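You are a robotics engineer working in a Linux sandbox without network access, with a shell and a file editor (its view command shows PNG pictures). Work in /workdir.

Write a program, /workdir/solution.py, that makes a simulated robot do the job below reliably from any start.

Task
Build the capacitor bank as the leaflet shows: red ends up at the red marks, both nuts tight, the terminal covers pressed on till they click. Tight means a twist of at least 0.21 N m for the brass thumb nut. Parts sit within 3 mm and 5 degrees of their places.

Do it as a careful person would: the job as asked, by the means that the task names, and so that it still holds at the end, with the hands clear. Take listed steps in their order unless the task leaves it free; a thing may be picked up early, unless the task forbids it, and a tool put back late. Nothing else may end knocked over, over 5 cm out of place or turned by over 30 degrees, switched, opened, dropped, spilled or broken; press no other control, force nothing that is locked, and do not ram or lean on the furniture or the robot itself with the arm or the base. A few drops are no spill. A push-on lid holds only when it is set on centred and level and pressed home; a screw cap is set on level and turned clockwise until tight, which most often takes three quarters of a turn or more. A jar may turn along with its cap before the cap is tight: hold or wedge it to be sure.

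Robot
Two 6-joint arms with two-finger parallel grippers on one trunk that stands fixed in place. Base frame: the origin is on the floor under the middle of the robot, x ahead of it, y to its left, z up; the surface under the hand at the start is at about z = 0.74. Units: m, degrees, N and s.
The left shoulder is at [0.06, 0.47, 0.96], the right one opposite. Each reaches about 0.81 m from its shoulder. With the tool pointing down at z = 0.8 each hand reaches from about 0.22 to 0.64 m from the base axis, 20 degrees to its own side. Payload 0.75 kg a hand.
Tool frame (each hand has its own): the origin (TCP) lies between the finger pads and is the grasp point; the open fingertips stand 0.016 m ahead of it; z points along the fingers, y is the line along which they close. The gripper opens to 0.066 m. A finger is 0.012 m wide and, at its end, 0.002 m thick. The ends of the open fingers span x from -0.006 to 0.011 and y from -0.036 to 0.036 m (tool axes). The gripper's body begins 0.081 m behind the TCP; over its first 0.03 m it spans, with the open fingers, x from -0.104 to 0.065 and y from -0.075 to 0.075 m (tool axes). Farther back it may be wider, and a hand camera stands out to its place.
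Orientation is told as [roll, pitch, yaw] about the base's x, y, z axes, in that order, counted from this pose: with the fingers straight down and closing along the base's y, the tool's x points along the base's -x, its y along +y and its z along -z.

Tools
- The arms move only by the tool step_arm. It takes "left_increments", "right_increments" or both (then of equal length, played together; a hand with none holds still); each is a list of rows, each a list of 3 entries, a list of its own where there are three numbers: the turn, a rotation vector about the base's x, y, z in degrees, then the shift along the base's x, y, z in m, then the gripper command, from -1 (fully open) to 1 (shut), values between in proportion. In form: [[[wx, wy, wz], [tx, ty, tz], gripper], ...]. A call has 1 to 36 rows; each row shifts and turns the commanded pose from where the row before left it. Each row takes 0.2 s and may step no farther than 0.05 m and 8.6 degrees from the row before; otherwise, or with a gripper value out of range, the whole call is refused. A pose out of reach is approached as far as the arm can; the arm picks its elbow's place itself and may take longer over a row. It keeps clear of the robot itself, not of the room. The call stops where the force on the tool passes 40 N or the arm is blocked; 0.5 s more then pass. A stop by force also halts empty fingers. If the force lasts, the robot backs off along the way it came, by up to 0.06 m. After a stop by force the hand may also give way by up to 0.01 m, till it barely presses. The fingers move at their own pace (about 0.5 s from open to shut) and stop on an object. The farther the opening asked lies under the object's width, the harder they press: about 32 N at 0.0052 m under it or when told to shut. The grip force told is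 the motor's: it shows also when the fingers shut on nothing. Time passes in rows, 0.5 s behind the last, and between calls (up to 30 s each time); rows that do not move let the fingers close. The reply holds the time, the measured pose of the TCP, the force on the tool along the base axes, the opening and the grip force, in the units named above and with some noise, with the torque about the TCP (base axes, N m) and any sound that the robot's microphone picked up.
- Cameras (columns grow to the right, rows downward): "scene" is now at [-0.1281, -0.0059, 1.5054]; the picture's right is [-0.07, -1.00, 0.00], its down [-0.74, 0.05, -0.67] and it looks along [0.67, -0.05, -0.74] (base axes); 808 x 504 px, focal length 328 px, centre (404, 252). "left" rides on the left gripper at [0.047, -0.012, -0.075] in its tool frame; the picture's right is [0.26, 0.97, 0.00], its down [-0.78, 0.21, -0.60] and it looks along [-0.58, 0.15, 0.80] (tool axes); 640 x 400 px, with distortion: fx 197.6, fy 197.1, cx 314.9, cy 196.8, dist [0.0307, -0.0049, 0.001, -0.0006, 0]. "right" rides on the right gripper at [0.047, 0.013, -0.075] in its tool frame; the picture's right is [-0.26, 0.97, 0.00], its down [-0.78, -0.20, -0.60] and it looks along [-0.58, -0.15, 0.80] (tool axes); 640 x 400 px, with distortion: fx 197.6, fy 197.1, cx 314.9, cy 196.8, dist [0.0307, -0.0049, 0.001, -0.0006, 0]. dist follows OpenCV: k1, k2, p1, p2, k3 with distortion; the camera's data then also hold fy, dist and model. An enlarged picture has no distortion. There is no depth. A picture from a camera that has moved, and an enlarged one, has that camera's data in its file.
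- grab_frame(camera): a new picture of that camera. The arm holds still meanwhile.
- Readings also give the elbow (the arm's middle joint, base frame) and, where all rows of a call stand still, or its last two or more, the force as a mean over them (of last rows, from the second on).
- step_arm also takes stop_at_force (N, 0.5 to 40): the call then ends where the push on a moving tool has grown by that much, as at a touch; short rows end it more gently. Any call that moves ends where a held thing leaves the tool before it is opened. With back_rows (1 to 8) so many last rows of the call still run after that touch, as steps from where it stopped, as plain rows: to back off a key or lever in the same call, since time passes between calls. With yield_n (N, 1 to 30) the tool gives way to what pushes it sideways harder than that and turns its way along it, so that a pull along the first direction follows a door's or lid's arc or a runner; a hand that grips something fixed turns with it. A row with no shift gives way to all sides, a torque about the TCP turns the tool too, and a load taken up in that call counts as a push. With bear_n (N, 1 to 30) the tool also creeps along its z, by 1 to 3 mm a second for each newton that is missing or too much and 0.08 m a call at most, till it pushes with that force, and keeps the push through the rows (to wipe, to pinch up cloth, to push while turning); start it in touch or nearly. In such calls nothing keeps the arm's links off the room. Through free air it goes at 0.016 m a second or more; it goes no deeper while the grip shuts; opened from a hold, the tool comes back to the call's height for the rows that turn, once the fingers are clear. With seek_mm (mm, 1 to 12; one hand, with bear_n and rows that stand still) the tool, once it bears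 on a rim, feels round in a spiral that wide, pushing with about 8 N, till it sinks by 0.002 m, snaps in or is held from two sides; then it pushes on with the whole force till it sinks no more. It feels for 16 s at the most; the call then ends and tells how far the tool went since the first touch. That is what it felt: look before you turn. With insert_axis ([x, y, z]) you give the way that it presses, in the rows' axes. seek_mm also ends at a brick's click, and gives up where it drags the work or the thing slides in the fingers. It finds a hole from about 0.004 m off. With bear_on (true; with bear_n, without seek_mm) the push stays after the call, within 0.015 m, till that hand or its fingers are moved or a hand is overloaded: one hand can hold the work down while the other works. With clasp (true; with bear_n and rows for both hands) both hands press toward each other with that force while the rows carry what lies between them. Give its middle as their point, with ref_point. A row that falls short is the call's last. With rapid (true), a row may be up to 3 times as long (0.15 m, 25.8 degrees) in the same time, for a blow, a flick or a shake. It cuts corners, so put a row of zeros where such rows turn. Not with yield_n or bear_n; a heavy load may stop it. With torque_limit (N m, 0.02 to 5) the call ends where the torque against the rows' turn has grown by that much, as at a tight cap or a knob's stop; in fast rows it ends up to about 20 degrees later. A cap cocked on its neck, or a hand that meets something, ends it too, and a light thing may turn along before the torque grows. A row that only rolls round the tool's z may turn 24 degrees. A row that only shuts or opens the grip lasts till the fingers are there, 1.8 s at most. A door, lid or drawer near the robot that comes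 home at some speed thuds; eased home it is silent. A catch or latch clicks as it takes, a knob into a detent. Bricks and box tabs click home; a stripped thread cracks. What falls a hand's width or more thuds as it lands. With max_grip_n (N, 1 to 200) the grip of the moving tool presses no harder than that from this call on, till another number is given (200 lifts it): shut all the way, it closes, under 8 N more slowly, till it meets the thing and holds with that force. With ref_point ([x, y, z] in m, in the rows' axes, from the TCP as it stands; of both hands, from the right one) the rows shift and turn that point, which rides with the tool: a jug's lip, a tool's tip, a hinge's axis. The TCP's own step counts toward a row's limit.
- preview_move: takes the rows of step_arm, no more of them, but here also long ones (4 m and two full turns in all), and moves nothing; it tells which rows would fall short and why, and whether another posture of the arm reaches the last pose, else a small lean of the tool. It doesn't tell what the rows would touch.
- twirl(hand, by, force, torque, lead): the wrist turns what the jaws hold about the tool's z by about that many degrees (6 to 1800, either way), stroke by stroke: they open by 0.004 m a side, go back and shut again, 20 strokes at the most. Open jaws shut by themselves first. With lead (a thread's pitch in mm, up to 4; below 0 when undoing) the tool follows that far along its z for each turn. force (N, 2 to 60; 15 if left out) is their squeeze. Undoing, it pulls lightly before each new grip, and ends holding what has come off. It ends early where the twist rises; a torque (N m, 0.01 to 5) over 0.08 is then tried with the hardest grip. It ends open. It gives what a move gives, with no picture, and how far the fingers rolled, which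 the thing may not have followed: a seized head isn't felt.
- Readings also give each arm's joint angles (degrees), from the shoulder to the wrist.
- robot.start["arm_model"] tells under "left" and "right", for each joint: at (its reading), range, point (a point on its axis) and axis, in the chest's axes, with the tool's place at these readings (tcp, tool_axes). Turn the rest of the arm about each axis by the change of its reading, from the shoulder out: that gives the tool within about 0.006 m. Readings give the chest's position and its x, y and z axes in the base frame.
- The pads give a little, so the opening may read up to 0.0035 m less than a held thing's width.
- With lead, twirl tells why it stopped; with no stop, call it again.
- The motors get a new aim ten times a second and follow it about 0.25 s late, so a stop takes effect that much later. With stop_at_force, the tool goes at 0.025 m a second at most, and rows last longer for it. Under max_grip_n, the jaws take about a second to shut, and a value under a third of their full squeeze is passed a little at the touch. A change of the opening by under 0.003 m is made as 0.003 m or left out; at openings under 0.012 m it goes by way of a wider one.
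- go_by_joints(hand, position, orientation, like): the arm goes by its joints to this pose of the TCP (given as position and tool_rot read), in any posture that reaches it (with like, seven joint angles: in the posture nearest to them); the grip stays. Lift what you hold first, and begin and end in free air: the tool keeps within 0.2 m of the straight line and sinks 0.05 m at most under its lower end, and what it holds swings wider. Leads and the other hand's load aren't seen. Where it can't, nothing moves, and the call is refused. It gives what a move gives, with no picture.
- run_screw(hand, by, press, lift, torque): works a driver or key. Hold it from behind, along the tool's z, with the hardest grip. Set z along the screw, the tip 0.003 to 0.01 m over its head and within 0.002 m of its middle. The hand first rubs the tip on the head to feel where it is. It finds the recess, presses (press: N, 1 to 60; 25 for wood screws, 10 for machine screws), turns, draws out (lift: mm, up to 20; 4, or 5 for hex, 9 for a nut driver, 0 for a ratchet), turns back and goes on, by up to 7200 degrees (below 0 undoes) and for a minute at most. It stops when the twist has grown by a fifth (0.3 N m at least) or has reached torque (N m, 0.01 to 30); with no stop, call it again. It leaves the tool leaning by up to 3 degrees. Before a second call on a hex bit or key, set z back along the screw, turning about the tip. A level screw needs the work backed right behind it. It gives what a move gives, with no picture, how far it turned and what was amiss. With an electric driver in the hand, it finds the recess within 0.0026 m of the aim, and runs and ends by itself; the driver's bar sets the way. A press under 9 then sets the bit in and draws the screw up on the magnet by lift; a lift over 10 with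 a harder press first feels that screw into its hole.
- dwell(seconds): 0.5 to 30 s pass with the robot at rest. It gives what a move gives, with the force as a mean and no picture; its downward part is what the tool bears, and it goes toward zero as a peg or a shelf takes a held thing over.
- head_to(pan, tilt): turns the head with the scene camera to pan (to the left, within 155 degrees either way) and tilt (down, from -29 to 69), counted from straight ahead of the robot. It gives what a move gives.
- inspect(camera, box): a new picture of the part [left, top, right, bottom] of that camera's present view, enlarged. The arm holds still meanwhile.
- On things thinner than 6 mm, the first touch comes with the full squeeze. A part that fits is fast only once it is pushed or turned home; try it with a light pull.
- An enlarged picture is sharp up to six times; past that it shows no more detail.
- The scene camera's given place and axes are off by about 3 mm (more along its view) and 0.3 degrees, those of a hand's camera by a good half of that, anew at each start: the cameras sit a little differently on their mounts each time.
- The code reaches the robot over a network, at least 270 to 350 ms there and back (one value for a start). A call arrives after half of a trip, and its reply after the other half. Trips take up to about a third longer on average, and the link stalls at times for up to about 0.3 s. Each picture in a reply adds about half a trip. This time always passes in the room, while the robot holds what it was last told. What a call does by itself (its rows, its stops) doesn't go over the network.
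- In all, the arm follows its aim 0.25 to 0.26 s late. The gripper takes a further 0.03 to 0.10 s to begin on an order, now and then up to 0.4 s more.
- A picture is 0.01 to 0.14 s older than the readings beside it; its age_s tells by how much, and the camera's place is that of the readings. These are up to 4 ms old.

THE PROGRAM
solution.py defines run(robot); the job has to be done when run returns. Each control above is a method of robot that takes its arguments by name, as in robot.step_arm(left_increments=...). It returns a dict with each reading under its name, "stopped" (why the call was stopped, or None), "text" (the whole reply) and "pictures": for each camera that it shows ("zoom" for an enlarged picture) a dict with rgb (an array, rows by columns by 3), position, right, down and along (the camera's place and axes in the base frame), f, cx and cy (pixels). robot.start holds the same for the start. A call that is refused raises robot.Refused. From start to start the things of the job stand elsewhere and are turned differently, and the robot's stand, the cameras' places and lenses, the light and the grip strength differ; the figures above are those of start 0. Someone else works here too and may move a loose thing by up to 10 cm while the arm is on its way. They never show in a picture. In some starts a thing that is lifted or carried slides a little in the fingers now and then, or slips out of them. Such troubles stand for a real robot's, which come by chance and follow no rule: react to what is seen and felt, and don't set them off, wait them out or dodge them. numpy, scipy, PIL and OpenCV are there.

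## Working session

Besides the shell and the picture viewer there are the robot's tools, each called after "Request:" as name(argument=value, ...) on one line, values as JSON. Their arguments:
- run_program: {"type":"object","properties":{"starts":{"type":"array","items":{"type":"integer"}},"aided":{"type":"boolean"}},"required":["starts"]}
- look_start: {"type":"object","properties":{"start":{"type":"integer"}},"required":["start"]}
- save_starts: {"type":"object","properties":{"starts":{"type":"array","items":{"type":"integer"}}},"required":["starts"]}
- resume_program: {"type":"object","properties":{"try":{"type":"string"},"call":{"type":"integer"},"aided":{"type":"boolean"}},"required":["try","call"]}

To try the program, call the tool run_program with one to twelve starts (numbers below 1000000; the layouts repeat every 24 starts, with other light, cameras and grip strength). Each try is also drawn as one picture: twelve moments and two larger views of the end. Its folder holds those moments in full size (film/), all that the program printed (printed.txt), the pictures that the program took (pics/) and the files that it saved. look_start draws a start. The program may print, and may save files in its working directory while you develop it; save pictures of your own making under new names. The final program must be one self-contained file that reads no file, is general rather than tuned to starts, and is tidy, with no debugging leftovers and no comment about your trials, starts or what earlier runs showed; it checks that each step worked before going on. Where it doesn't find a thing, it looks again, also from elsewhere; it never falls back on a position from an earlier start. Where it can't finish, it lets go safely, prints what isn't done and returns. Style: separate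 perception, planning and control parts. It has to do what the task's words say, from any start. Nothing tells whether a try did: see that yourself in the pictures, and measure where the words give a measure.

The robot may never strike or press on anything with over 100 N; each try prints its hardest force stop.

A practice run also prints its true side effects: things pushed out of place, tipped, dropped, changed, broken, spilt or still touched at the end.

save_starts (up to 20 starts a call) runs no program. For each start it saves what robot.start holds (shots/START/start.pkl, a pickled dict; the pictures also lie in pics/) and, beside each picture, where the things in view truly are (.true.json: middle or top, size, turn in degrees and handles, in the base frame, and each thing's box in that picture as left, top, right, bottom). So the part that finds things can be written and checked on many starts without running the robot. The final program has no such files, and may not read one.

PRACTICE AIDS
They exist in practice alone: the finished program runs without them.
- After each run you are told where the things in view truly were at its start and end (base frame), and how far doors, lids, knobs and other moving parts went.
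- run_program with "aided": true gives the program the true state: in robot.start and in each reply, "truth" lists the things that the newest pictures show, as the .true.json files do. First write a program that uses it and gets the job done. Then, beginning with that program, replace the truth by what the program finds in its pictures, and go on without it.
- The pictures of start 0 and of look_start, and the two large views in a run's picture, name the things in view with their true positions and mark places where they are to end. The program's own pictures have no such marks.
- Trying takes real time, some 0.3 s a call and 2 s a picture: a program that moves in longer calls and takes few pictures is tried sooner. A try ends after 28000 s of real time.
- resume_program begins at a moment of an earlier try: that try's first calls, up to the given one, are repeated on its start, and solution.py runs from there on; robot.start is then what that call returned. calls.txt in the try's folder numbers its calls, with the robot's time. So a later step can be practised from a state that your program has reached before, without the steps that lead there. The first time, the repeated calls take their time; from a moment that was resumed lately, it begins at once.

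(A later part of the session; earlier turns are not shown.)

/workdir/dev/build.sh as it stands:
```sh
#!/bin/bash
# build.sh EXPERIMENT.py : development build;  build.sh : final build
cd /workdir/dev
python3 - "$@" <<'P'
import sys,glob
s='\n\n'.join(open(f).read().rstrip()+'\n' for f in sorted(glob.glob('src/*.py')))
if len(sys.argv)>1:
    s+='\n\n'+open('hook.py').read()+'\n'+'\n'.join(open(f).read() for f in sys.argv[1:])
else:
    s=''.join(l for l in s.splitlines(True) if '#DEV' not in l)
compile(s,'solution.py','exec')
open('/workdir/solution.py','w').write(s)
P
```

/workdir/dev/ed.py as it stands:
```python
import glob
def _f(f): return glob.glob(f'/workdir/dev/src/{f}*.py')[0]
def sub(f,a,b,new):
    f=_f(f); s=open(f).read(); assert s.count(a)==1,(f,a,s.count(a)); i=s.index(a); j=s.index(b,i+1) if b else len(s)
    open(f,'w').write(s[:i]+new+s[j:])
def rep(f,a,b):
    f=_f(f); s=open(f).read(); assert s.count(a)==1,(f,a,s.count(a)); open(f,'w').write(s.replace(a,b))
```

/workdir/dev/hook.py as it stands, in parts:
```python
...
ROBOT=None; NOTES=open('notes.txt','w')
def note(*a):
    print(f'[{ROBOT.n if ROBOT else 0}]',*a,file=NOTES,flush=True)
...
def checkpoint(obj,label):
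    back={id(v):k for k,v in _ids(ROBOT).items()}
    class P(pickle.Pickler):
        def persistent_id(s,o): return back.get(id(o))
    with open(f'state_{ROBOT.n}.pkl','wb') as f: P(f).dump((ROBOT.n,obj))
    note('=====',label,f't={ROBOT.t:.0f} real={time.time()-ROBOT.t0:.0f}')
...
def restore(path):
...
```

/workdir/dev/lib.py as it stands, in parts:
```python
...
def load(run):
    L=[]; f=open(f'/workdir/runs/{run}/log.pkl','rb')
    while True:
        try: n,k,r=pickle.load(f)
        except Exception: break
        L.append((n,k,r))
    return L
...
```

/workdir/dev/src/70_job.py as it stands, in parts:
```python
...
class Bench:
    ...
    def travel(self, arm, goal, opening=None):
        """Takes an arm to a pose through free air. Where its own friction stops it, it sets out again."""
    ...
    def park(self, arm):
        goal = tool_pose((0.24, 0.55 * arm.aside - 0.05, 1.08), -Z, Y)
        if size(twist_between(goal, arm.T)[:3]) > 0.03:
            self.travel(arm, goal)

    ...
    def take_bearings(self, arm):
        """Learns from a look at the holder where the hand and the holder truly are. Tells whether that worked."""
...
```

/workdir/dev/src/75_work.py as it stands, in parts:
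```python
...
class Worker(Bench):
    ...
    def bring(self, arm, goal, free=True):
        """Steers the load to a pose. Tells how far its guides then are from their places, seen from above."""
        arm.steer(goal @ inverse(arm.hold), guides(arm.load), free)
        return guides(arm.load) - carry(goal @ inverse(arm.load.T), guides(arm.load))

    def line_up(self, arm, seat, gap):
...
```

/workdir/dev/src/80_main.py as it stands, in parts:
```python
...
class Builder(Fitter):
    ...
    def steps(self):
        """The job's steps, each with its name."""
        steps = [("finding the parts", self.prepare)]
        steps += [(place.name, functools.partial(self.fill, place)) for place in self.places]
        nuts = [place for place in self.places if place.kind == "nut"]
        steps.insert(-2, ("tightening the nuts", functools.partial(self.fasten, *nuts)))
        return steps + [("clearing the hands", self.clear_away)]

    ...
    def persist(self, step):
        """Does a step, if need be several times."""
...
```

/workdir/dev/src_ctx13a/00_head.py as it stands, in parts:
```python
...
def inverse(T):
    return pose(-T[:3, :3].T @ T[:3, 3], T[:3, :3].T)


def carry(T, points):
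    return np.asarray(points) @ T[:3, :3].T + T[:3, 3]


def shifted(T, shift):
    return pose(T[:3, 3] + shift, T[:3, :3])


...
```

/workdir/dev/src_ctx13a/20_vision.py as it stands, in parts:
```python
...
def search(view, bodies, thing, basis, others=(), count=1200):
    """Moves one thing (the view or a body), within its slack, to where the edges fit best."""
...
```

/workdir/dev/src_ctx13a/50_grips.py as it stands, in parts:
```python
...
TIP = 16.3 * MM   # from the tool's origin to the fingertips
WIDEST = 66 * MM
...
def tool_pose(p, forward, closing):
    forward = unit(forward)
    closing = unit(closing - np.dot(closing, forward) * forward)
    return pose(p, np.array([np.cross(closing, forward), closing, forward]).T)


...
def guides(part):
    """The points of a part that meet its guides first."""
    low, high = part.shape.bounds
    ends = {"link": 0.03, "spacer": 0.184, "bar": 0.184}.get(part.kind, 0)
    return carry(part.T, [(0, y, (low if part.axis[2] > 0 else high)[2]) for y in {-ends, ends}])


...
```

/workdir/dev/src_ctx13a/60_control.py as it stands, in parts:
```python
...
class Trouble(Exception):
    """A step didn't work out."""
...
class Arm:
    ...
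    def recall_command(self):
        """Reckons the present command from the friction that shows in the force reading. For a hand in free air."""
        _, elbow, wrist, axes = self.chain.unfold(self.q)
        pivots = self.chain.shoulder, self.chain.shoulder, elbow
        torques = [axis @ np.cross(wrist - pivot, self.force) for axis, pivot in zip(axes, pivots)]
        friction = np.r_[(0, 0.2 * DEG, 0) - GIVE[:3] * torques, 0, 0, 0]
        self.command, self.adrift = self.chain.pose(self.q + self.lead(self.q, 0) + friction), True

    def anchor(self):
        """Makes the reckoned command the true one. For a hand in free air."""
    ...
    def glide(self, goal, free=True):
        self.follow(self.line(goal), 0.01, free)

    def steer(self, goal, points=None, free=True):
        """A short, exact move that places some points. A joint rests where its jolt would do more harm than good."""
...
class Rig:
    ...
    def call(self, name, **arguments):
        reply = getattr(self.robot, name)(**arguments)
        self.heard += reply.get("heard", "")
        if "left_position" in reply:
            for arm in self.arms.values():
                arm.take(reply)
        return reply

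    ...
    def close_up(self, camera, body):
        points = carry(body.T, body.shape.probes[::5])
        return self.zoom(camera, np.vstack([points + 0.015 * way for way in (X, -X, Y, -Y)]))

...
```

View /workdir/runs/047_start76/film.png

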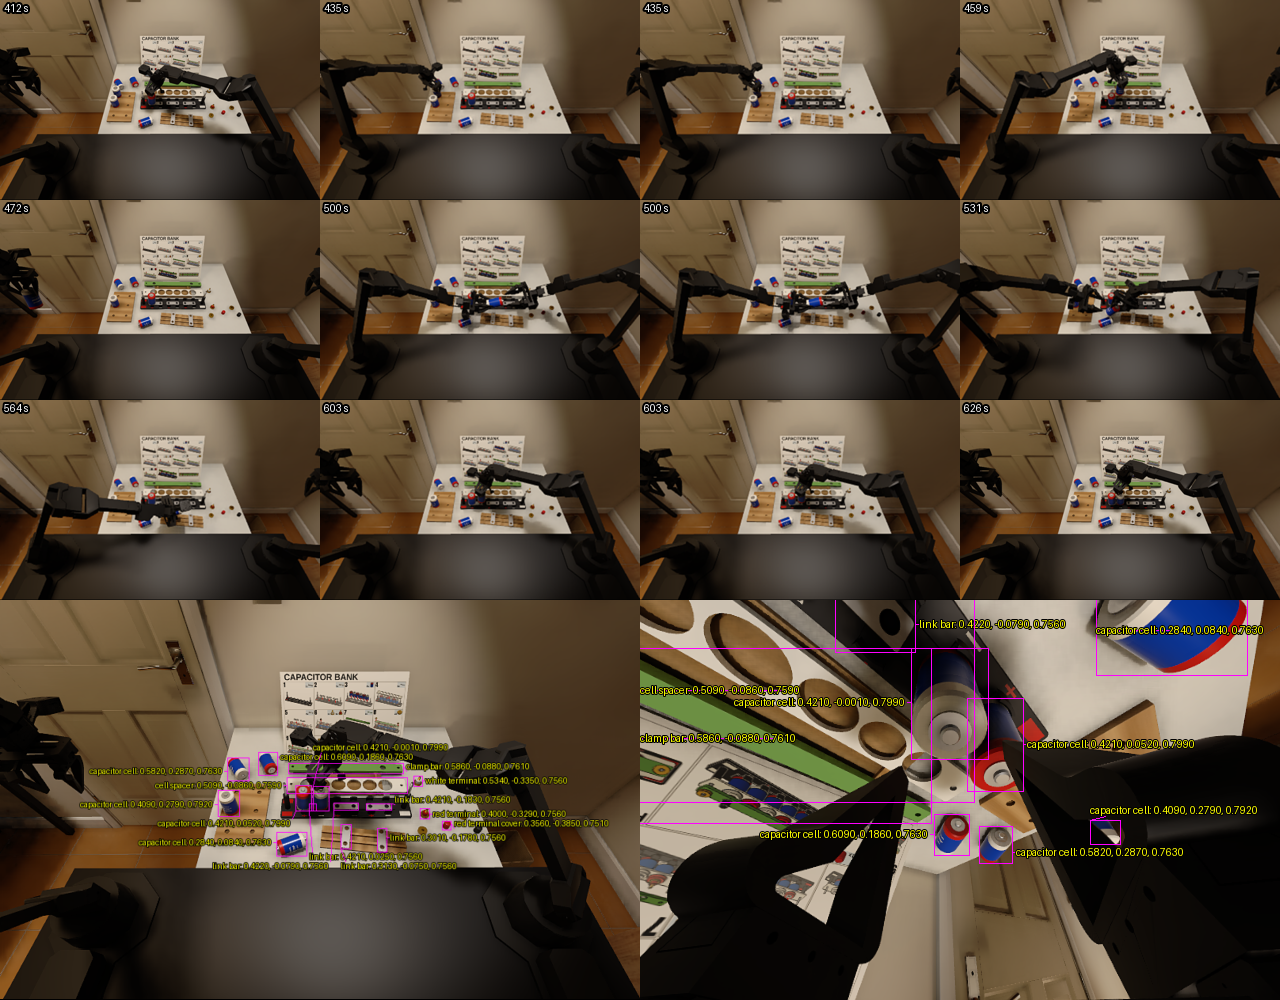

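Request:
resume_program(try="044_start76", call=216)

```text
start 76: the program ran to its end; ended at 569 s after 89 calls; force stops 0; side effects: none; picture: runs/048_start76/film.png
truly, at the start (base frame, m): capacitor cell middle [0.582, 0.287, 0.763], turned -148.0 degrees; capacitor cell middle [0.41, 0.279, 0.792], turned 73.0 degrees; capacitor cell middle [0.609, 0.186, 0.763], turned 116.0 degrees; capacitor cell middle [0.333, 0.204, 0.792], turned 101.0 degrees; capacitor cell middle [0.284, 0.084, 0.763], turned -78.0 degrees; capacitor cell middle [0.486, 0.278, 0.792], turned 129.0 degrees; link bar middle [0.319, -0.023, 0.756], turned -5.0 degrees; link bar middle [0.313, -0.075, 0.756], turned -8.0 degrees; link bar middle [0.307, -0.126, 0.756], turned -6.0 degrees; link bar middle [0.301, -0.178, 0.756], turned -4.0 degrees; link bar middle [0.295, -0.23, 0.756], turned -7.0 degrees; cell spacer middle [0.509, -0.086, 0.759], turned -91.0 degrees; clamp bar middle [0.586, -0.088, 0.761], turned -91.0 degrees; red terminal middle [0.4, -0.329, 0.756], turned -34.0 degrees; white terminal middle [0.534, -0.335, 0.756], turned 95.0 degrees; red terminal cover middle [0.356, -0.385, 0.751], turned -162.0 degrees
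truly, at the end (base frame, m): capacitor cell middle [0.582, 0.287, 0.763], turned -148.0 degrees; capacitor cell middle [0.422, -0.053, 0.799], turned 49.0 degrees; capacitor cell middle [0.609, 0.186, 0.763], turned 116.0 degrees; capacitor cell middle [0.421, 0.051, 0.799], turned 50.0 degrees; capacitor cell middle [0.284, 0.084, 0.763], turned -78.0 degrees; capacitor cell middle [0.421, -0.003, 0.799], turned 106.0 degrees; link bar middle [0.421, 0.024, 0.756], turned 91.0 degrees; link bar middle [0.313, -0.075, 0.756], turned -8.0 degrees; link bar middle [0.421, -0.079, 0.756], turned 91.0 degrees; link bar middle [0.301, -0.178, 0.756], turned -4.0 degrees; link bar middle [0.421, -0.183, 0.756], turned 90.0 degrees; cell spacer middle [0.509, -0.086, 0.759], turned -91.0 degrees; clamp bar middle [0.586, -0.088, 0.761], turned -91.0 degrees; red terminal middle [0.4, -0.329, 0.756], turned -34.0 degrees; white terminal middle [0.534, -0.335, 0.756], turned 95.0 degrees; red terminal cover middle [0.356, -0.385, 0.751], turned -162.0 degrees
```

```bash
cd /workdir/dev; cut -c1-170 ../runs/048_start76/notes.txt | head -45
cat > exp49.py <<'E'
def job(robot):
    B=restore('/workdir/runs/045_start76/state_247.pkl')
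    B.rig.call('dwell',seconds=0.5)
    for a in B.rig.arms.values(): a.recall_command(); a.anchor()
    arm=B.rig.left; cell=B.places[3].part
    T=tool_pose(cell.p+(0,-0.006,0.026+TIP),-Z,Y)
    B.travel(arm,shifted(T,Z*0.05),WIDEST); B.take_bearings(arm)
    arm.glide(T); arm.steer(T)
    arm.glide(shifted(T,-Y*0.06),free=False); arm.glide(shifted(T,(0,-0.06,0.04)),free=False)
    B.park(arm); B.rig.close_up('scene',B.holder)
    for name,step in B.steps()[5:6]:
        checkpoint(B,name); B.persist(step)
    note('===== END',f't={ROBOT.t:.0f} real={time.time()-ROBOT.t0:.0f}')
E
./build.sh exp49.py
```

```text
[250] ===== cell 1 t=424 real=2
[250] ===== cell 2 t=424 real=2
[250] take 3.5664310326060495 left [0.49 0.28 0.79]
[251] travel left 1 [ 1.4  0.5 -0.9  0.2  0.1 -0.2] q [-23.86  21.61  98.47  -1.78  47.58  18.15]
[252] bearings left 0.84 177 [-0.5 -1.4  0.4  0.2  0.1  0. ] sd [0.3 0.5 0.4 0.1 0.1 0.1]
[253] sight left cell 0.86 398 [-0.4  0.2  0.1 -0.1  0.2 -0.3] sd [0.  0.  0.1 0.  0.  3.6]
[254]   down 0.018 [ 0.3 -0.5  2.2  0.1 -0.3 -0.3]
[255] sight left cell 0.89 386 [-0.2 -0.   0.2 -0.   0.   0. ] sd [0.  0.  0.  0.  0.  1.5]
[256]   down 0.007 [-0.3  0.5  0.9  0.3  0.4  0.2]
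[257]   down 0.002 [0.3 0.5 0.4 0.4 0.5 0.2]
[258]   down 0 [-1.   0.3 -1.2  0.4  0.8 -0.3]
[259] grasp cell 44.8 [-6.2  1.7  3.7] [-0.6  0.3 -1.2  0.4  0.8 -0.2]
[261] sight left cell 0.95 365 [-0.4  0.   0.5  0.7 -0.4 -0. ] sd [0.  0.  0.  0.  0.  0.6]
[262] travel left 3 [ 0.3  0.7 -3.4  0.3  0.1  0.2] q [-52.27  45.7   48.34  -0.7   74.16  11.57]
[264] bearings left 0.83 296 [ 0.2  0.  -0.4  0.5 -0.1 -0. ] sd [0.5 0.5 0.3 0.2 0.3 0.1]
[265] sight left cell 0.90 368 [-0.1 -0.   0.  -0.   0.1  0. ] sd [0.  0.  0.  0.  0.  0.6]
[267] bearings left 0.83 310 [ 0.1 -0.6  0.2  0.3 -0.1  0. ] sd [0.5 0.4 0.2 0.2 0.3 0.1]
[268] sight left cell 0.90 368 [-0.  0.  0. -0.  0. -0.] sd [0.  0.  0.  0.  0.  0.6]
[269] aim [0. 0. 0.]
[270]   line 0.01 [ 0.6  0.2 -1.6] [ 1.1  0.2 -0. ]
[271]   sink 3.0 [0. 0.] [ 0.7 -1.4  6.3  0.9  0.4  0. ]
[272]   sink 3.0 [0. 0.] [ 0.7 -1.7  3.3  0.9  0.4  0.1]
[273]   sink 3.0 [0. 0.] [ 0.  -0.6  0.1  1.2  0.5  0.1]
[274]   sink 3.0 [0. 0.] [ 0.9 -1.5  0.1  0.9  0.4  0.1]
[275]   tracked 1.7 [  0.94 424.22] [ 0.1 -0.1  0.   0.  -0.  -0. ] [426.15 -80.24 754.02]
[276] bearings left 0.83 300 [ 0.1 -0.1  0.   0.1 -0.2  0. ] sd [0.4 0.3 0.2 0.2 0.3 0.1]
[277] sight left cell 0.82 357 [-0.   0.   0.   0.1  0.1 -0. ] sd [0.  0.  0.  0.  0.  0.6]
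[277] held at [ 0.8 -1.8  0.   1.   0.5  0.1] landing [ 0.39 -0.72  0.  ]
[281]   tracked 1.7 [  0.94 425.77] [ 0. -0.  0.  0.  0. -0.] [426.13 -80.26 754.02]
[282] bearings left 0.84 535 [-0.3 -0.2  0.2  0.  -0.  -0. ] sd [0.5 0.4 0.2 0.1 0.2 0.1]
[283] sight left cell 0.82 390 [ 0.1  0.  -0.1  0.1  0.   2.5] sd [0.  0.  0.1 0.  0.  1. ]
[283] seated at [ 0.53 -1.08 -0.08] 0.2
[283] ===== cell 3 t=470 real=62
[283] take 0.00044220533276592537 left [0.41 0.28 0.79]
[284] travel left 3 [ 0.  -1.5  2.2  0.  -0.2  0.3] q [-29.74  17.51 102.95   2.7   61.07   1.05]
[285] bearings left 1.00 7 [ 0.4 -0.1  0.1 -0.  -0.   0.1] sd [1.6 1.9 2.2 0.5 0.5 0.5]
[285]   NO BEARINGS
[286] sight left cell 0.90 374 [-0.8  1.3  0.6  0.1  0.3 -1. ] sd [0.  0.  0.1 0.  0.  2.8]
[287]   down 0.018 [ 1.6 -1.5  1.1  0.1 -0.3  0.1]
[288] sight left cell 0.92 379 [-0.3  0.   0.1  0.   0.   1.1] sd [0.  0.  0.  0.  0.  1.3]
[289]   down 0.007 [-0.  -0.5 -0.   0.7  0.6 -0.3]
[290]   down 0.002 [ 1.4 -1.   1.3  0.5  0.4 -0.2]
[291]   down 0 [ 0.9 -0.4 -0.1  0.8  0.6  0.3]
[292] grasp cell 44.6 [-3.6  2.2  4.7] [ 0.9 -0.2 -0.3  0.6  0.8  0.5]
[294] sight left cell 0.91 366 [ 0.1 -0.7  0.3  0.1 -0.2  0. ] sd [0.  0.  0.  0.  0.  0.6]
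```

Request:
resume_program(try="044_start76", call=216)

```text
start 76: the program ran to its end; ended at 825 s after 217 calls; force stops 0; side effects: none; picture: runs/049_start76/film.png
truly, at the start (base frame, m): capacitor cell middle [0.582, 0.287, 0.763], turned -148.0 degrees; capacitor cell middle [0.41, 0.279, 0.792], turned 73.0 degrees; capacitor cell middle [0.609, 0.186, 0.763], turned 116.0 degrees; capacitor cell middle [0.333, 0.204, 0.792], turned 101.0 degrees; capacitor cell middle [0.284, 0.084, 0.763], turned -78.0 degrees; capacitor cell middle [0.486, 0.278, 0.792], turned 129.0 degrees; link bar middle [0.319, -0.023, 0.756], turned -5.0 degrees; link bar middle [0.313, -0.075, 0.756], turned -8.0 degrees; link bar middle [0.307, -0.126, 0.756], turned -6.0 degrees; link bar middle [0.301, -0.178, 0.756], turned -4.0 degrees; link bar middle [0.295, -0.23, 0.756], turned -7.0 degrees; cell spacer middle [0.509, -0.086, 0.759], turned -91.0 degrees; clamp bar middle [0.586, -0.088, 0.761], turned -91.0 degrees; red terminal middle [0.4, -0.329, 0.756], turned -34.0 degrees; white terminal middle [0.534, -0.335, 0.756], turned 95.0 degrees; red terminal cover middle [0.356, -0.385, 0.751], turned -162.0 degrees
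truly, at the end (base frame, m): capacitor cell middle [0.582, 0.287, 0.763], turned -148.0 degrees; capacitor cell middle [0.409, 0.279, 0.792], turned 73.0 degrees; capacitor cell middle [0.609, 0.186, 0.763], turned 116.0 degrees; capacitor cell middle [0.478, 0.049, 0.799], turned -111.0 degrees; capacitor cell middle [0.469, -0.002, 0.799], turned -40.0 degrees; capacitor cell middle [0.36, 0.017, 0.763], turned 36.0 degrees; link bar middle [0.473, 0.023, 0.756], turned 80.0 degrees; link bar middle [0.313, -0.075, 0.756], turned -8.0 degrees; link bar middle [0.456, -0.08, 0.756], turned 80.0 degrees; link bar middle [0.301, -0.178, 0.756], turned -4.0 degrees; link bar middle [0.437, -0.182, 0.756], turned 80.0 degrees; cell spacer middle [0.526, -0.083, 0.759], turned -98.0 degrees; clamp bar middle [0.602, -0.094, 0.761], turned -98.0 degrees; red terminal middle [0.4, -0.329, 0.756], turned -34.0 degrees; white terminal middle [0.534, -0.335, 0.756], turned 95.0 degrees; red terminal cover middle [0.356, -0.385, 0.751], turned -162.0 degrees
```

```bash
cd /workdir/dev; cut -c1-170 ../runs/049_start76/notes.txt | grep -v -E "  down|still" | head -150
```

```text
[251] travel left 2 [ 0.2  0.4 -0.7 -0.   0.2  0.2] q [-50.07  48.51  45.66   2.21  87.73 -46.8 ]
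[252] bearings left 0.93 560 [-0.8 -0.   0.3  0.1 -0.2  0.1] sd [0.2 0.3 0.2 0.1 0.1 0. ]
[258] travel left 1 [ 0.3  0.4  0.5  0.4 -0.2  0.2] q [  7.83 -32.58 116.12   2.95  98.43  11.17]
[259] ===== cell 2 t=455 real=28
[259] take 3.5716620612899534 left [0.49 0.28 0.79]
[260] travel left 1 [ 0.3  0.2 -0.3  0.1  0.1 -0.2] q [-23.82  21.48  98.58  -2.09  47.56  18.38]
[261] bearings left 0.81 173 [ 0.2 -1.2  0.5  0.2  0.1  0. ] sd [0.3 0.5 0.4 0.1 0.1 0.1]
[262] sight left cell 0.86 398 [-0.4  0.4  0.6 -0.1  0.2 -0.1] sd [0.  0.  0.1 0.  0.  2.6]
[264] sight left cell 0.90 385 [-0.1  0.2 -0.2 -0.   0.  -0. ] sd [0.  0.  0.  0.  0.  1.5]
[268]   again [ 0.7  0.5 -0.9  0.4  0.5 -0. ]
[269] grasp cell 44.8 [-4.3  1.5  0.4] [ 0.7 -0.3 -0.7  0.1  0.5 -0.1]
[271] sight left cell 0.91 365 [-0.4 -0.1 -0.2  0.2 -0.1 -0. ] sd [0.  0.  0.  0.  0.  0.6]
[272] travel left 3 [-0.8 -1.6 -2.2 -0.2  0.2  0.2] q [-52.63  45.7   48.07  -0.44  73.68  11.03]
[274] bearings left 0.38 265 [ 0.1  0.5 -1.8 -0.3 -0.3 -0. ] sd [0.7 0.5 0.4 0.2 0.3 0.1]
[274]   NO BEARINGS
[275]   tracked 5 [  0.93 428.7 ] [-0. -0.  0. -0. -0. -0.] [426.07 -80.19 754.02]
[276] sight left cell 0.89 362 [-1.   1.2  0.3  4.4  3.6  0. ] sd [0.  0.  0.  0.  0.  0.6]
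[278] bearings left 0.38 249 [ 0.1  0.  -1.8 -0.2 -0.2 -0.1] sd [0.7 0.5 0.5 0.2 0.4 0.1]
[278]   NO BEARINGS
[279]   tracked 5 [  0.92 428.74] [ 0.  -0.1  0.   0.   0.   0. ] [426.07 -80.25 754.02]
[280] sight left cell 0.92 360 [ 0.  0.  0.  0.  0. -0.] sd [0.  0.  0.  0.  0.  0.6]
[281] aim [0. 0. 0.]
[282]   line 0.01 [ 11.2 -11.3  39.7] [-2.5 -1.7 -0.4]
[283]   line 0.01 [ 12.7 -12.7  39.6] [-3.9 -2.2  0.1]
[284]   line 0.01 [  6.4 -11.7  39.6] [-3.5 -1.1 -0.4]
[285]   line 0.01 [  6.6 -12.   39. ] [-3.3 -0.9 -0.3]
[286]   line 0.01 [  6.5 -11.   38.7] [-2.6 -0.9  0. ]
[287]   sink 3.0 [0. 0.] [ 0.4 -0.2 48.1  0.2  0.2 -0.3]
[288]   sink 4.2 [0. 0.] [ 0.4  0.  48.3  0.3  0.1 -0.3]
[289]   tracked 1.7 [  0.93 427.23] [ 0.1  0.1  0.   0.   0.  -0. ] [426.13 -80.18 754.02]
[290] bearings left 0.34 288 [-0.2  0.2  0.3  0.3 -0.3 -0.1] sd [0.8 0.5 0.5 0.2 0.4 0.1]
[290]   NO BEARINGS
[291]   tracked 5 [  0.93 427.24] [-0.1  0.   0.  -0.   0.  -0. ] [426.07 -80.17 754.02]
[292] sight left cell 0.89 363 [ 0.4 -0.8  1.6 -2.5 -1.3 -0. ] sd [0.  0.  0.  0.  0.  0.6]
[292] held at [ 1.7 -1.2 50.2 -2.1 -1.5 -0.4] landing [0. 0. 0.]
[294] bearings left 0.37 261 [-1.9  1.1  2.8  0.6 -1.   0.1] sd [0.8 0.5 0.5 0.2 0.4 0.1]
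[294]   NO BEARINGS
[295]   tracked 5 [  0.93 427.16] [ 0.1 -0.1  0.   0.   0.   0. ] [426.17 -80.27 754.02]
[296] sight left cell 0.90 334 [-1.5  2.6  1.3 10.9  6.   0.3] sd [0.  0.  0.  0.  0.1 0.6]
[296] aim [0. 0. 0.]
[297]   line 0.01 [10.8 -8.7 39.9] [-2.5 -3.  -0.3]
[298]   line 0.01 [ 11.9 -10.1  39.5] [-3.  -2.3  0. ]
[299]   line 0.01 [ 10.2 -11.2  39.4] [-2.9 -1.8 -0.6]
[300]   line 0.01 [  8.3 -11.3  39.5] [-2.7 -0.8 -0.2]
[301]   line 0.01 [ 14.1 -13.5  38.6] [-4.1 -1.9  0.3]
[302]   sink 3.0 [0. 0.] [-4.1  1.4 47.9  0.5  0.2 -0.4]
[303]   sink 4.2 [0. 0.] [-3.9  1.  47.9  0.4 -0.3 -0.3]
[304]   tracked 1.7 [  0.94 389.52] [-0.1  0.   0.  -0.  -0.  -0. ] [426.08 -80.25 754.02]
[305] bearings left 0.40 316 [-0.2  0.7  0.1  0.1 -0.3 -0.1] sd [0.7 0.4 0.3 0.1 0.3 0.1]
[305]   NO BEARINGS
[306]   tracked 5 [  0.93 389.52] [-0.   0.1  0.   0.   0.  -0. ] [426.06 -80.19 754.02]
[307] sight left cell 0.93 304 [-0.2  0.6  2.2  1.7  0.3  0. ] sd [0.  0.  0.  0.  0.  0.6]
[307] held at [-4.6  1.  50.2  2.2 -0.1 -0.2] landing [0. 0. 0.]
[309] bearings left 0.42 301 [ 0.3  1.4  0.1  0.1 -0.1 -0. ] sd [0.7 0.4 0.3 0.1 0.3 0.1]
[309]   NO BEARINGS
[310]   tracked 5 [  0.94 396.39] [ 0. -0.  0.  0. -0.  0.] [426.07 -80.19 754.02]
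[311] sight left cell 0.91 280 [-1.   1.9  1.2  8.8  4.7  0.3] sd [0.  0.  0.  0.  0.1 0.6]
[311] aim [-0.5 -1.   0. ]
[312]   line 0.01 [  6.4 -12.9  36.6] [-2.8 -2.1  0.1]
[313]   line 0.01 [  6.  -11.6  36.2] [-2.1 -2.4  0. ]
[314]   line 0.01 [  6.4 -11.7  35.7] [-1.7 -2.4  0.1]
[315]   line 0.01 [  6.2 -11.5  35.2] [-1.  -2.1 -0.2]
[316]   line 0.01 [  7.7 -12.5  35. ] [-2.2 -2.7  0.6]
[317]   sink 3.0 [0. 0.] [-0.5  3.8 44.1  0.6  0.3 -0.4]
[318]   sink 3.0 [0. 0.] [ 1.8  4.3 44.4 -0.3 -0.  -0.4]
[319]   sink 4.2 [0. 0.] [ 2.3  3.9 44.4 -0.2 -0.4  0. ]
[320]   tracked 1.7 [  0.93 322.29] [ 0. -0.  0. -0. -0. -0.] [426.07 -80.24 754.02]
[321] bearings left 0.47 372 [-0.   0.5 -1.3 -0.2 -0.4 -0.2] sd [0.5 0.3 0.3 0.1 0.3 0.1]
[322] sight left cell 0.28 240 [ 0.2  0.1 -4.7  3.2  2.7  0. ] sd [0.1 0.1 0.1 0.2 0.1 0.6]
[323] sight left cell 0.30 240 [ 0.2  0.2 -4.4  3.4  2.8  0. ] sd [0.1 0.1 0.  0.2 0.1 0.6]
[324] sight left cell 0.90 148 [ 0.1 -0.5  2.4  2.3  2.1  0.3] sd [0.  0.  0.  0.2 0.2 0.6]
[324] held at [-0.1  4.9 47.7 19.2 11.7 -0. ] landing [-0.5 -1.   0. ]
[326] bearings left 0.56 341 [-0.2  0.1 -0.   0.1 -0.3  0. ] sd [0.4 0.4 0.2 0.1 0.2 0.1]
[327] sight left cell 0.92 171 [-0.5  0.8  1.3  5.7  3.7  0.2] sd [0.  0.  0.  0.2 0.2 0.5]
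[327] aim [0.75 1.   0.  ]
[328]   line 0.01 [-17.7   2.5 -15.5] [ 2.   1.7 -2. ]
[329]   line 0.01 [-16.7   4.7 -16.8] [ 2.2  1.6 -2. ]
[330]   line 0.01 [-15.3   5.2 -16.6] [ 2.5  1.3 -0.8]
[331]   line 0.01 [-11.7   3.8 -11. ] [ 1.   0.6 -1.2]
[332]   line 0.01 [-11.2   3.1 -11.4] [ 1.4  0.4 -0.8]
[333]   sink 3.0 [0. 0.] [-7.3 -0.7 -6.9  0.7 -0.1 -1. ]
[334]   tracked 1.7 [  0.4  251.45] [-1.   2.8  0.  -0.   0.   0.7] [425.08 -77.43 754.02]
[334]   tracked 12 [  0.61 220.51] [21.6  1.8  0.  -0.   0.  -6.3] [447.67 -78.46 754.02]
[335] bearings left 0.45 151 [ 1.5 -2.   0.4 -0.1 -0.2 -0.3] sd [1.  0.8 0.3 0.1 0.3 0.2]
[335]   NO BEARINGS
[336]   tracked 5 [  0.91 231.97] [ 9.4 -1.3  0.   0.   0.  -2.9] [457.06 -79.71 754.02]
[337] sight left cell 0.92 205 [-0.4  0.7  1.   2.7  0.9  0. ] sd [0.  0.  0.  0.1 0.1 0.6]
[337] held at [-6.9  0.4 -5.9  3.3  0.7 -1. ] landing [-6.53  0.86  0.  ]
[341]   tracked 1.7 [  0.89 232.26] [ 0.1 -0.   0.   0.  -0.  -0. ] [457.13 -79.75 754.02]
[342] bearings left 0.42 448 [ 6.7  0.5  1.3  0.   0.2 -1.5] sd [0.4 0.5 0.2 0.1 0.2 0.1]
[342]   NO BEARINGS
[343]   tracked 5 [  0.9  232.26] [-0.  0.  0.  0.  0.  0.] [457.13 -79.75 754.02]
[344] sight left cell 0.33 159 [ 0.9  1.3 -0.5 -0.1  0.4  0. ] sd [0.1 0.2 0.1 0.3 0.3 1.5]
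[345] sight scene cell 0.17 229 [ 0.  -0.5  0.2  0.1  0.6  0. ] sd [0.8 0.1 1.1 0.2 0.3 1.5]
[345] TROUBLE the cell 2 doesn't show in its place
[345] ===== trouble t=587 real=339
[350] travel right 1 [-0.3  1.3 -0.9  0.2  0.5  0.3] q [-37.69 -26.25 111.91   3.66  95.7  -38.31]
[352] travel left 1 [-10.1  -4.6  -4.2  -2.4   1.   -0.4] q [  9.48 -33.82 117.62   0.54  99.87  12.95]
[360]   tracked 4 [  0.9  318.88] [-0.1  0.1  0.   0.   0.   0. ] [457.08 -79.65 754.02]
[360]   standing 0.07 138
[360] bar [0.96] 1 [ 0.61 -0.09  0.76]
[360] spacer [0.92] 1 [ 0.53 -0.08  0.76]
[360] cell [0.74 0.25 0.15] 25 [0.36 0.02 0.76]
[360] cell [0.25 0.15 0.14] 25 [0.44 0.29 0.76]
[360] cell [0.93 0.14 0.13] 4 [ 0.47 -0.01  0.78]
[360] take -992.8910246137715 left [ 0.47 -0.01  0.78]
[361] travel left 1 [ 0.7 -4.4  4.6 -1.   0.4 -0.4] q [-50.53  50.93  49.97   0.85  64.82  54.71]
[362] bearings left 0.91 228 [ 0.8 -0.1  0.3 -0.  -0.  -0.1] sd [0.3 0.2 0.4 0.1 0.1 0. ]
[363] sight left cell 0.88 322 [ 2.1 -0.2 -1.8 -0.  -0.  -0. ] sd [0.  0.  0.1 0.1 0.6 0. ]
[365] sight left cell 0.90 336 [-0.1  0.  -0.1 -0.  -0.  -0. ] sd [0.  0.  0.  0.1 0.6 0. ]
[369]   again [-1.3 -2.   1.4 -0.4  0.9 -0.2]
[370]   again [-1.3 -1.9  1.3 -0.2  0.8  0.1]
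[371]   again [-1.3 -2.3  2.2  0.2  0.4 -0.3]
[372]   again [-1.6 -2.9  1.4  0.3  0.1 -0.2]
[373]   again [-1.8 -2.6  2.1  0.9 -0.3  0.2]
[374]   again [-1.4 -2.7  1.7  0.4  0.1 -0.1]
[375] grasp cell 50.5 [-20.1  19.1   6.1] [-2.4 -2.9  0.4  0.5  0.7 -0.5]
[377] sight left cell 0.90 326 [ 0.1  0.5 -1.3  0.5 -0.1  0.6] sd [0.  0.  0.  0.1 0.6 0. ]
[378] travel left 1 [-1.8 -4.9  1.4 -0.4  0.1 -0.6] q [-77.02  30.12  89.2   53.66  50.56 -10.04]
[379] travel right 2 [ 3.4  0.4 -0.3  0.  -1.  -0.4] q [ 25.82  33.45 105.89  84.73  78.72 102.55]
[380] sight left cell 0.85 325 [ 0.1  0.   0.1 -0.1  0.   0. ] sd [0.  0.  0.  0.  0.6 0. ]
[382] sight right cell 0.98 354 [-0.9 -0.2  0.6  0.2 -0.   0. ] sd [0.  0.1 0.  0.  0.  0. ]
[384] sight right cell 0.92 337 [ 0.  -0.1  0.7 -0.3  0.   0.2] sd [0. 0. 0. 0. 0. 0.]
[388] grasp cell 45.1 [ 3.4  1.3 -0.8] [ 0.2  0.9  0.6 -0.1 -0.2 -0.4]
[389] passed [-3.6 -4.3  5.4 -0.8 -0.  -0.8] [-2.  -4.5  5.3 -1.1 -0.1 -0.3] [ 1.9 -8.  -4.6] [ 2.2  1.5 -0.1]
[391] sight right cell 0.92 330 [0.1 0.7 0.6 0.4 0.  0.4] sd [0.  0.  0.  0.  0.6 0. ]
[392] travel left 1 [-0.3  2.7  1.9  0.6 -0.9  0.5] q [  8.42 -33.28 116.13   3.14  98.48  11.29]
[394] travel right 3 [-0.7 -1.  -1.5 -0.   0.4  0.3] q [49.31 49.61 54.94  5.63 46.85 -3.32]
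[395] bearings right 0.82 120 [-1.9  0.1 -1.3  0.6  1.5  0.7] sd [0.3 0.4 0.4 0.2 0.2 0.1]
[396] sight right cell 0.87 343 [ 0.   0.  -0.   0.1  0.1 -0. ] sd [0.  0.  0.  0.  0.  0.6]
[398] bearings right 0.87 133 [ 1.1 -0.1  0.2  0.2  0.8  0.8] sd [0.2 0.3 0.3 0.2 0.1 0.1]
[399] sight right cell 0.85 343 [-0. -0.  0.  0.  0.  0.] sd [0.  0.  0.  0.  0.  0.6]
[400] aim [0. 0. 0.]
[401]   line 0.01 [-1.5 -1.1 -0.2] [0.9 0.8 0.2]
[402]   line 0.01 [-0.5 -0.4  0.3] [1.  0.4 0.7]
[403]   sink 3.0 [0. 0.] [ 0.  -1.1  4.   1.1  0.5  0.4]
[404]   sink 3.0 [0. 0.] [ 0.3 -1.  -0.   1.1  0.5  0.4]
[405]   sink 3.0 [0. 0.] [ 1.5 -0.  -0.6  1.4  0.3  0.1]
[406]   tracked 1.7 [  0.94 357.55] [ 3.1 -0.8  0.   0.   0.  -0.8] [460.15 -80.44 754.02]
[407] bearings right 0.92 135 [ 5.3 -0.4  1.2 -0.5  0.8  0.1] sd [0.2 0.2 0.2 0.2 0.1 0.1]
[408] sight right cell 0.86 329 [-0.  -0.  -0.  -0.2  0.2  0. ] sd [0.  0.  0.  0.  0.  0.6]
[408] held at [ 3.6 -0.5  0.   1.1  0.7  0.2] landing [-0.36 -0.29  0.  ]
[412]   tracked 1.7 [  0.92 410.51] [ 1.1 -0.3  0.   0.   0.  -0.3] [460.19 -80.5  754.02]
[413] bearings right 0.91 311 [ 1.1 -0.4  0.  -0.1 -1.2 -0.1] sd [0.4 0.5 0.2 0.2 0.1 0.2]
[414] sight right cell 0.87 369 [0.  0.1 0.1 0.1 0.6 1.1] sd [0.  0.  0.  0.  0.  1.4]
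[414] seated at [0.25 1.47 0.14] 0.7
[414] take 5.081971408024792 left [0.29 0.08 0.76]
[415] travel right 1 [ 0.5  0.4  1.3 -0.2 -0.2  0. ] q [-38.13 -27.11 112.19   2.95  95.07 -38.11]
[416] travel left 1 [ 2.6 -3.8  3.6 -0.7 -0.4  0.4] q [-60.05  27.72  95.3    2.15  57.97  10.01]
[417] bearings left 0.94 144 [-0.4  0.  -0.4  0.2 -0.3  0.1] sd [1.  0.6 0.9 0.1 0.2 0.2]
```

View /workdir/runs/049_start76/film.png

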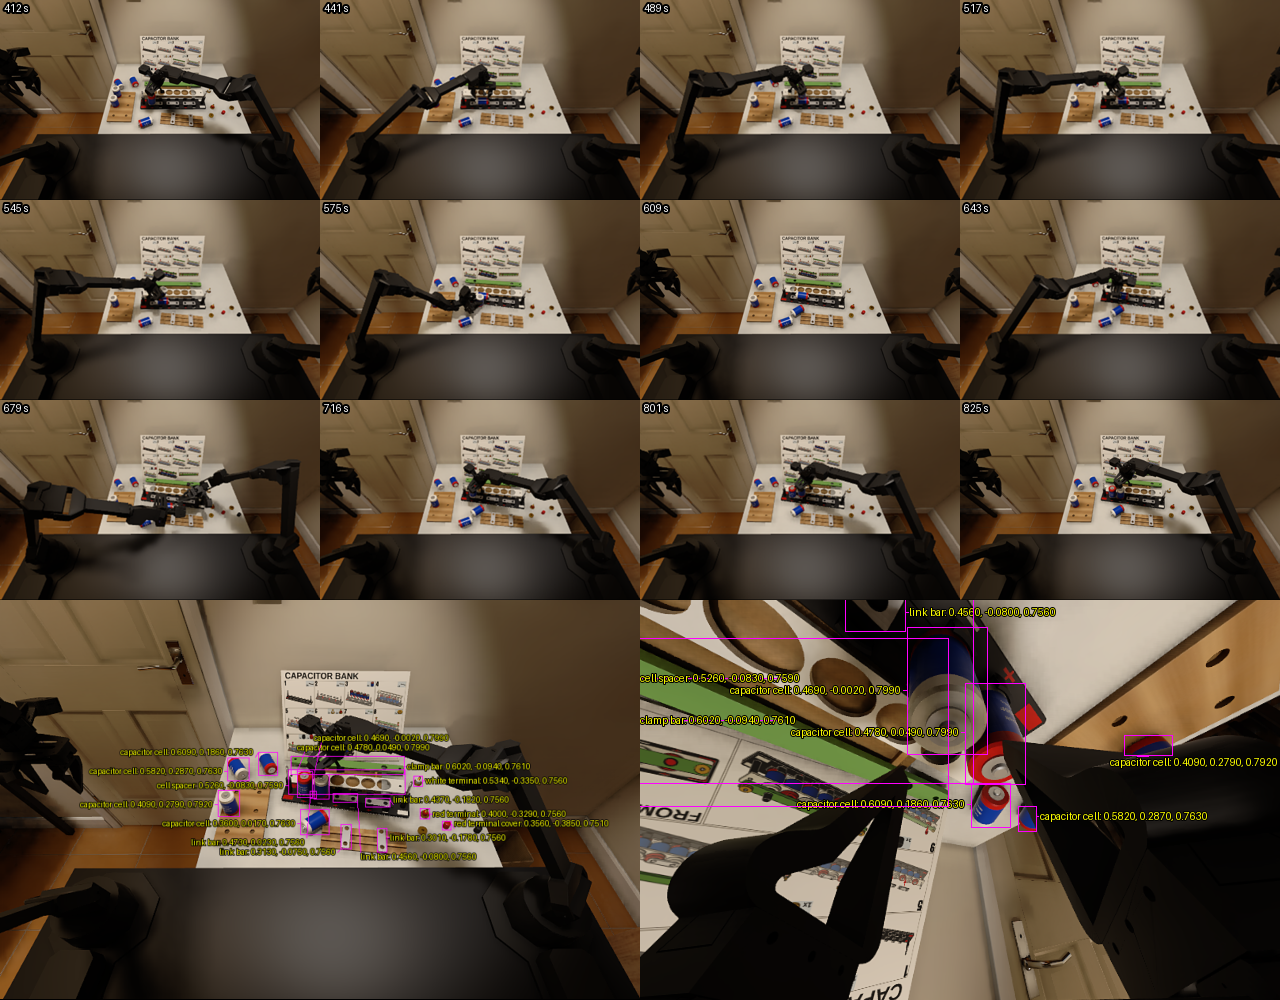

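```bash
cd /workdir/dev; python3 - <<'E'
import re,glob
import numpy as np
rows=[]
for f in sorted(glob.glob('/workdir/runs/03[4-9]*/notes.txt')+glob.glob('/workdir/runs/04[0-3]*/notes.txt')):
    name=''
    for l in open(f):
        m=re.search(r'===== (.*) t=',l)
        if m and m[1]!='trouble': name=m[1]
        m=re.search(r'\[(\d+)\]   line (\S+) \[(.*?)\]',l)
        if m:
            v=np.array(m[3].split(),float).reshape(-1,3); rows.append((v[:,2].min(),f.split('/')[3],name,m[1]))
rows.sort(reverse=True); print(len(rows)); 
for r in rows[:25]: print(r)
E
cat src/77_fasten.py
```

```text
1971
(np.float64(3.9), '035_start20', 'nut 2', '812')
(np.float64(3.8), '040_start28', 'cell 2', '401')
(np.float64(3.8), '040_start28', 'cell 2', '400')
(np.float64(3.7), '035_start10', 'top link 1', '565')
(np.float64(3.6), '040_start28', 'cell 2', '402')
(np.float64(3.5), '040_start28', 'cell 2', '399')
(np.float64(3.4), '040_start28', 'cell 2', '398')
(np.float64(3.4), '040_start28', 'cell 2', '386')
(np.float64(3.3), '040_start28', 'cell 2', '388')
(np.float64(3.3), '040_start28', 'cell 2', '387')
(np.float64(3.3), '037_start2', 'black cover', '1239')
(np.float64(3.3), '034_start2', 'cell 4', '384')
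(np.float64(3.2), '040_start28', 'cell 2', '385')
(np.float64(3.2), '034_start3', 'red cover', '1168')
(np.float64(3.0), '042_start49', 'top link 2', '669')
(np.float64(3.0), '040_start28', 'cell 2', '389')
(np.float64(2.9), '035_start8', 'nut 2', '1043')
(np.float64(2.8), '040_start40', 'red cover', '2399')
(np.float64(2.8), '034_start5', 'bottom link 1', '69')
(np.float64(2.6), '042_start46', 'bottom link 2', '103')
(np.float64(2.6), '040_start36', 'bottom link 2', '115')
(np.float64(2.6), '034_start3', 'cell 3', '296')
(np.float64(2.5), '042_start41', 'bottom link 2', '117')
(np.float64(2.4), '040_start32', 'bottom link 1', '83')
(np.float64(2.3), '042_start50', 'cell 2', '264')
# ======================================================================================
# Control: screwing down the nuts and pressing on the covers
# ======================================================================================

PITCH = 1.25 * MM
CLEAR = 1.7 * MM          # a nut that is seen this high over the bar surely still runs free
SNUG, FIRM = 0.2, 0.42    # N m at the wrist's motor, of which about 0.04 is the wrist's own friction
ASTRIDE = width_of("nut") + 11 * MM


def is_tightened(place, wanted):
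    """Whether a nut has taken a twist. Where the fingers keep slipping, a lesser one will do, if it still is tight."""
    enough = np.interp(len(place.twists), (3, 5, 8, 14), (FIRM, 0.35, 0.30, 0.27))
    return max(place.twists, default=0) >= min(wanted, enough)


class Fitter(Worker):
    """The robot's skills with parts that have to be made fast."""

    def nut_height(self, arm, place):
        """Measures how far a nut stands above the bar."""
        nut = place.part
        self.take_bearings(arm)
        if not self.sight(arm.side, nut, slack((0.4, 0.4, 1.5), (0.4, 0.4, 0))):
            raise Trouble(f"{place.name} doesn't show on its post")
        seat = self.seat_for(place)
        nut.T = nut.seat = shifted(seat, Z * (nut.p[2] - seat[2, 3]))
        note("HEIGHT", place.name, round((nut.p[2] - seat[2, 3]) * 1e3, 2))  #DEV
        return nut.p[2] - seat[2, 3]

    def astride(self, arm, place):
        """The tool's pose for turning a nut, at the wrist's present roll."""
        stance, _ = turning_stance(arm, self.seat_for(place))
        return stance @ pose(R=about(2, arm.q[5] - arm.calibration.joints(stance)[5]))

    def straddle(self, arm, place):
        """Lowers the open fingers on both sides of a nut, clear of the bar and well down the knurl."""
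        spare = 0.5 * max(place.part.p[2] - self.seat_for(place)[2, 3] - MM, 0)
        for attempt in range(7):
            goal, leeway = shifted(self.astride(arm, place), Z * spare), 0.25 * MM * attempt
            miss = twist_between(goal @ pose(Z * TIP), arm.T @ pose(Z * TIP))
            note("  straddle", tw(miss))  #DEV
            centred, level = size(miss[:2]) < 1.8 * MM + leeway, size(miss[3:]) < 3 * DEG
            if centred and level and abs(miss[2]) < 1.6 * MM + spare + leeway / 2:
                return
            if size(miss[:2]) > 6 * MM and miss[2] < 0.012:
                break
            arm.steer(goal)
            arm.relax()
        raise Trouble(f"the fingers don't come to {place.name}")

    def reach_nut(self, arm, place):
        """Brings the open fingers to just above a nut."""
        stance, _ = turning_stance(arm, self.seat_for(place))
        note("reach", arm.side, angle(stance[:3, 2], -Z) / DEG, _ / DEG)  #DEV
        self.travel(arm, backed(stance, 0.04), ASTRIDE)
        for gap in (0.025, 0.012):
            self.nut_height(arm, place)
            arm.glide(backed(self.astride(arm, place), gap))

    def feel_bar(self, arm, place):
        """Touches the bar beside a nut, so as to know how low the fingertips may go."""
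        stance = self.astride(arm, place)
        corner = carry(stance, Z * TIP)[2] - 6 * MM * np.sin(angle(stance[:3, 2], -Z))
        self.feel(arm, shifted(stance, Z * (self.seat_for(place)[2, 3] - corner)))
        arm.glide(self.astride(arm, place), free=False)

    def grip_nut(self, arm, place, roll, grip=1.0):
        """Lifts the open fingers, rolls them to an angle, lowers them and shuts them on a nut."""
        if abs(roll - arm.q[5]) > 70 * DEG:
            arm.glide(backed(self.astride(arm, place), 0.009))
        arm.roll(roll)
        self.straddle(arm, place)
        arm.set_grip(grip)
        self.unsettle()
        if abs(arm.opening - width_of("nut")) > 2 * MM:
            raise Trouble(f"the fingers missed {place.name}")

    def leave_nut(self, arm, place):
        """Opens the fingers and tells how high the nut stands."""
        note("rolled", round(arm.opening * 1e3, 1), tw(twist_between(self.astride(arm, place), arm.T)), arm.force, arm.torque)  #DEV
        arm.set_grip(grip_command(ASTRIDE))
        self.unsettle()
        return self.nut_height(arm, place)

    def run_down(self, arm, place):
        """Spins a nut down till it is just clear of the bar. Its height is both reckoned and seen."""
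        nut, height = place.part, self.nut_height(arm, place)
        allowed = 2 * np.pi * (height / PITCH + 3)
        while allowed > 0:
            left = (height - CLEAR) / PITCH * 2 * np.pi
            if left < 90 * DEG:
                return
            sweep = min(left, 2 * turning_stance(arm, self.seat_for(place))[1])
            self.grip_nut(arm, place, -sweep / 2, grip_command(width_of("nut") - 0.0045))
            arm.roll(sweep / 2)
            height, allowed = height - PITCH * sweep / (2 * np.pi), allowed - sweep
            nut.T = nut.seat = shifted(self.seat_for(place), Z * height)
            height += 0.1 * np.sqrt(sweep) * (self.leave_nut(arm, place) - height)
            note("  filtered", round(height * 1e3, 2))  #DEV
        raise Trouble(f"{place.name} doesn't run down")

    def stroke(self, arm, place, wanted):
        """Turns a nut with the hardest grip, a little at a time, till the wrist feels a twist or the fingers slip.

        Hard twists are made with the fingers closing across the arm's plane, where they hold best.
        Tells the greatest twist felt.
        """
        stance, limit = turning_stance(arm, self.seat_for(place))
        roll, end = np.clip(np.array((-35, 50) if wanted > SNUG else (-100, 130)) * DEG, -limit, limit)
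        skewed, felt, peak = 0.3 * np.sin(angle(stance[:3, 2], -Z)), [0, 0], 0
        self.grip_nut(arm, place, roll)
        start = arm.T[:3, 3]
        while roll < end and peak < wanted and size(arm.T[:3, 3] - start) < 2.5 * MM:
            roll += (8 if wanted > SNUG or max(felt) > 0.15 else 16) * DEG
            arm.roll(roll)
            felt = [felt[1], -arm.torque @ arm.T[:3, 2] - skewed]
            peak = max(peak, np.mean(felt))
            note("twist", place.name, round(roll / DEG), round(arm.q[5] / DEG, 1), round(felt[1], 2), (arm.T[:3, 3] - start) * 1e3)  #DEV
        return peak

    def twist(self, arm, place, wanted, back):
        """Tightens a nut to a twist, stroke by stroke, and then turns it back by an angle."""
        limit = turning_stance(arm, self.seat_for(place))[1]
        for _ in range(20):
            peak = self.stroke(arm, place, wanted)
            arm.roll(arm.q[5] - (peak >= wanted) * min(back, 2 * limit) - DEG)
            if self.leave_nut(arm, place) < CLEAR + MM and peak >= SNUG:
                place.twists.append(peak)
            if is_tightened(place, wanted):
                return
        raise Trouble(f"{place.name} doesn't get tight")

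    def fasten(self, first, second):
        """Tightens both nuts evenly, so that the bar stays level. The idle hand holds the holder by the other nut."""
        hands = {place: self.nearest(place.part) for place in (first, second)}
        for place in (first, second):
            self.reach_nut(hands[place], place)
            self.feel_bar(hands[place], place)
            self.run_down(hands[place], place)
            checkpoint(self, place.name + " down")  #DEV
        for place, other, wanted, back in ((second, first, SNUG, 80 * DEG), (first, second, SNUG, 0),
                                           (second, first, FIRM, 0), (first, second, FIRM, 0)):
            if not is_tightened(place, wanted):
                self.grip_nut(hands[other], other, 0)
                self.nut_height(hands[place], place)
                self.twist(hands[place], place, wanted, back)
                self.leave_nut(hands[other], other)
        for arm in hands.values():
            arm.glide(backed(arm.T, 0.04))

    def press_home(self, arm, point, pushes):
        """Pushes down harder and harder till something clicks."""
        for newtons in pushes:
            if "snap" not in self.rig.heard:
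                arm.press(point, newtons)
                note("press", newtons, arm.force, arm.T[:3, 3] * 1e3)  #DEV
        self.unsettle()

    def press_held(self, arm):
        self.press_home(arm, arm.load.p, (6, 10, 14, 18))

    def click_on(self, place):
        """Presses a cover that didn't click as it was held, with the shut fingertips on its top."""
        arm = self.nearest(place.part)
        for _ in range(3):
            if "snap" in self.rig.heard:
                return
            self.park(self.rig.partner(arm))
            top = place.part.seat @ pose(Z * place.part.shape.bounds[1][2])
            grips = [(cost, top @ spin @ pose(R=grip[:3, :3]) @ pose(-Z * TIP))
                     for cost, grip in grips_from_above(place.kind) for spin in spins(place.kind)]
            _, tool = best_stance(arm, self.room(arm, place.part), grips, 0, 0.03)
            if tool is None:
                break
            self.travel(arm, shifted(tool, Z * 0.025), 0)
            self.take_bearings(arm)
            for gap in (0.01, 0.004, 0.002):
                arm.steer(shifted(tool, Z * gap))
            self.press_home(arm, top[:3, 3], (3, 8, 14, 20, 25, 30))
            arm.glide(shifted(tool, Z * 0.03), free=False)
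        if "snap" not in self.rig.heard:
            raise Trouble(f"the {place.name} doesn't click")
```

```bash
cd /workdir/dev; cat > /tmp/e2.py <<'E'
from ed import *
rep('75','''        return guides(arm.load) - carry(goal @ inverse(arm.load.T), guides(arm.load))
''','''        miss = guides(arm.load) - carry(goal @ inverse(arm.load.T), guides(arm.load))
        if miss[:, 2].min() > 0.014:
            raise Trouble(f"something is in the way of the {arm.load.kind}")
        return miss
''')
E
PYTHONPATH=. python3 /tmp/e2.py; ./build.sh exp49.py
```

```text
(no output)
```

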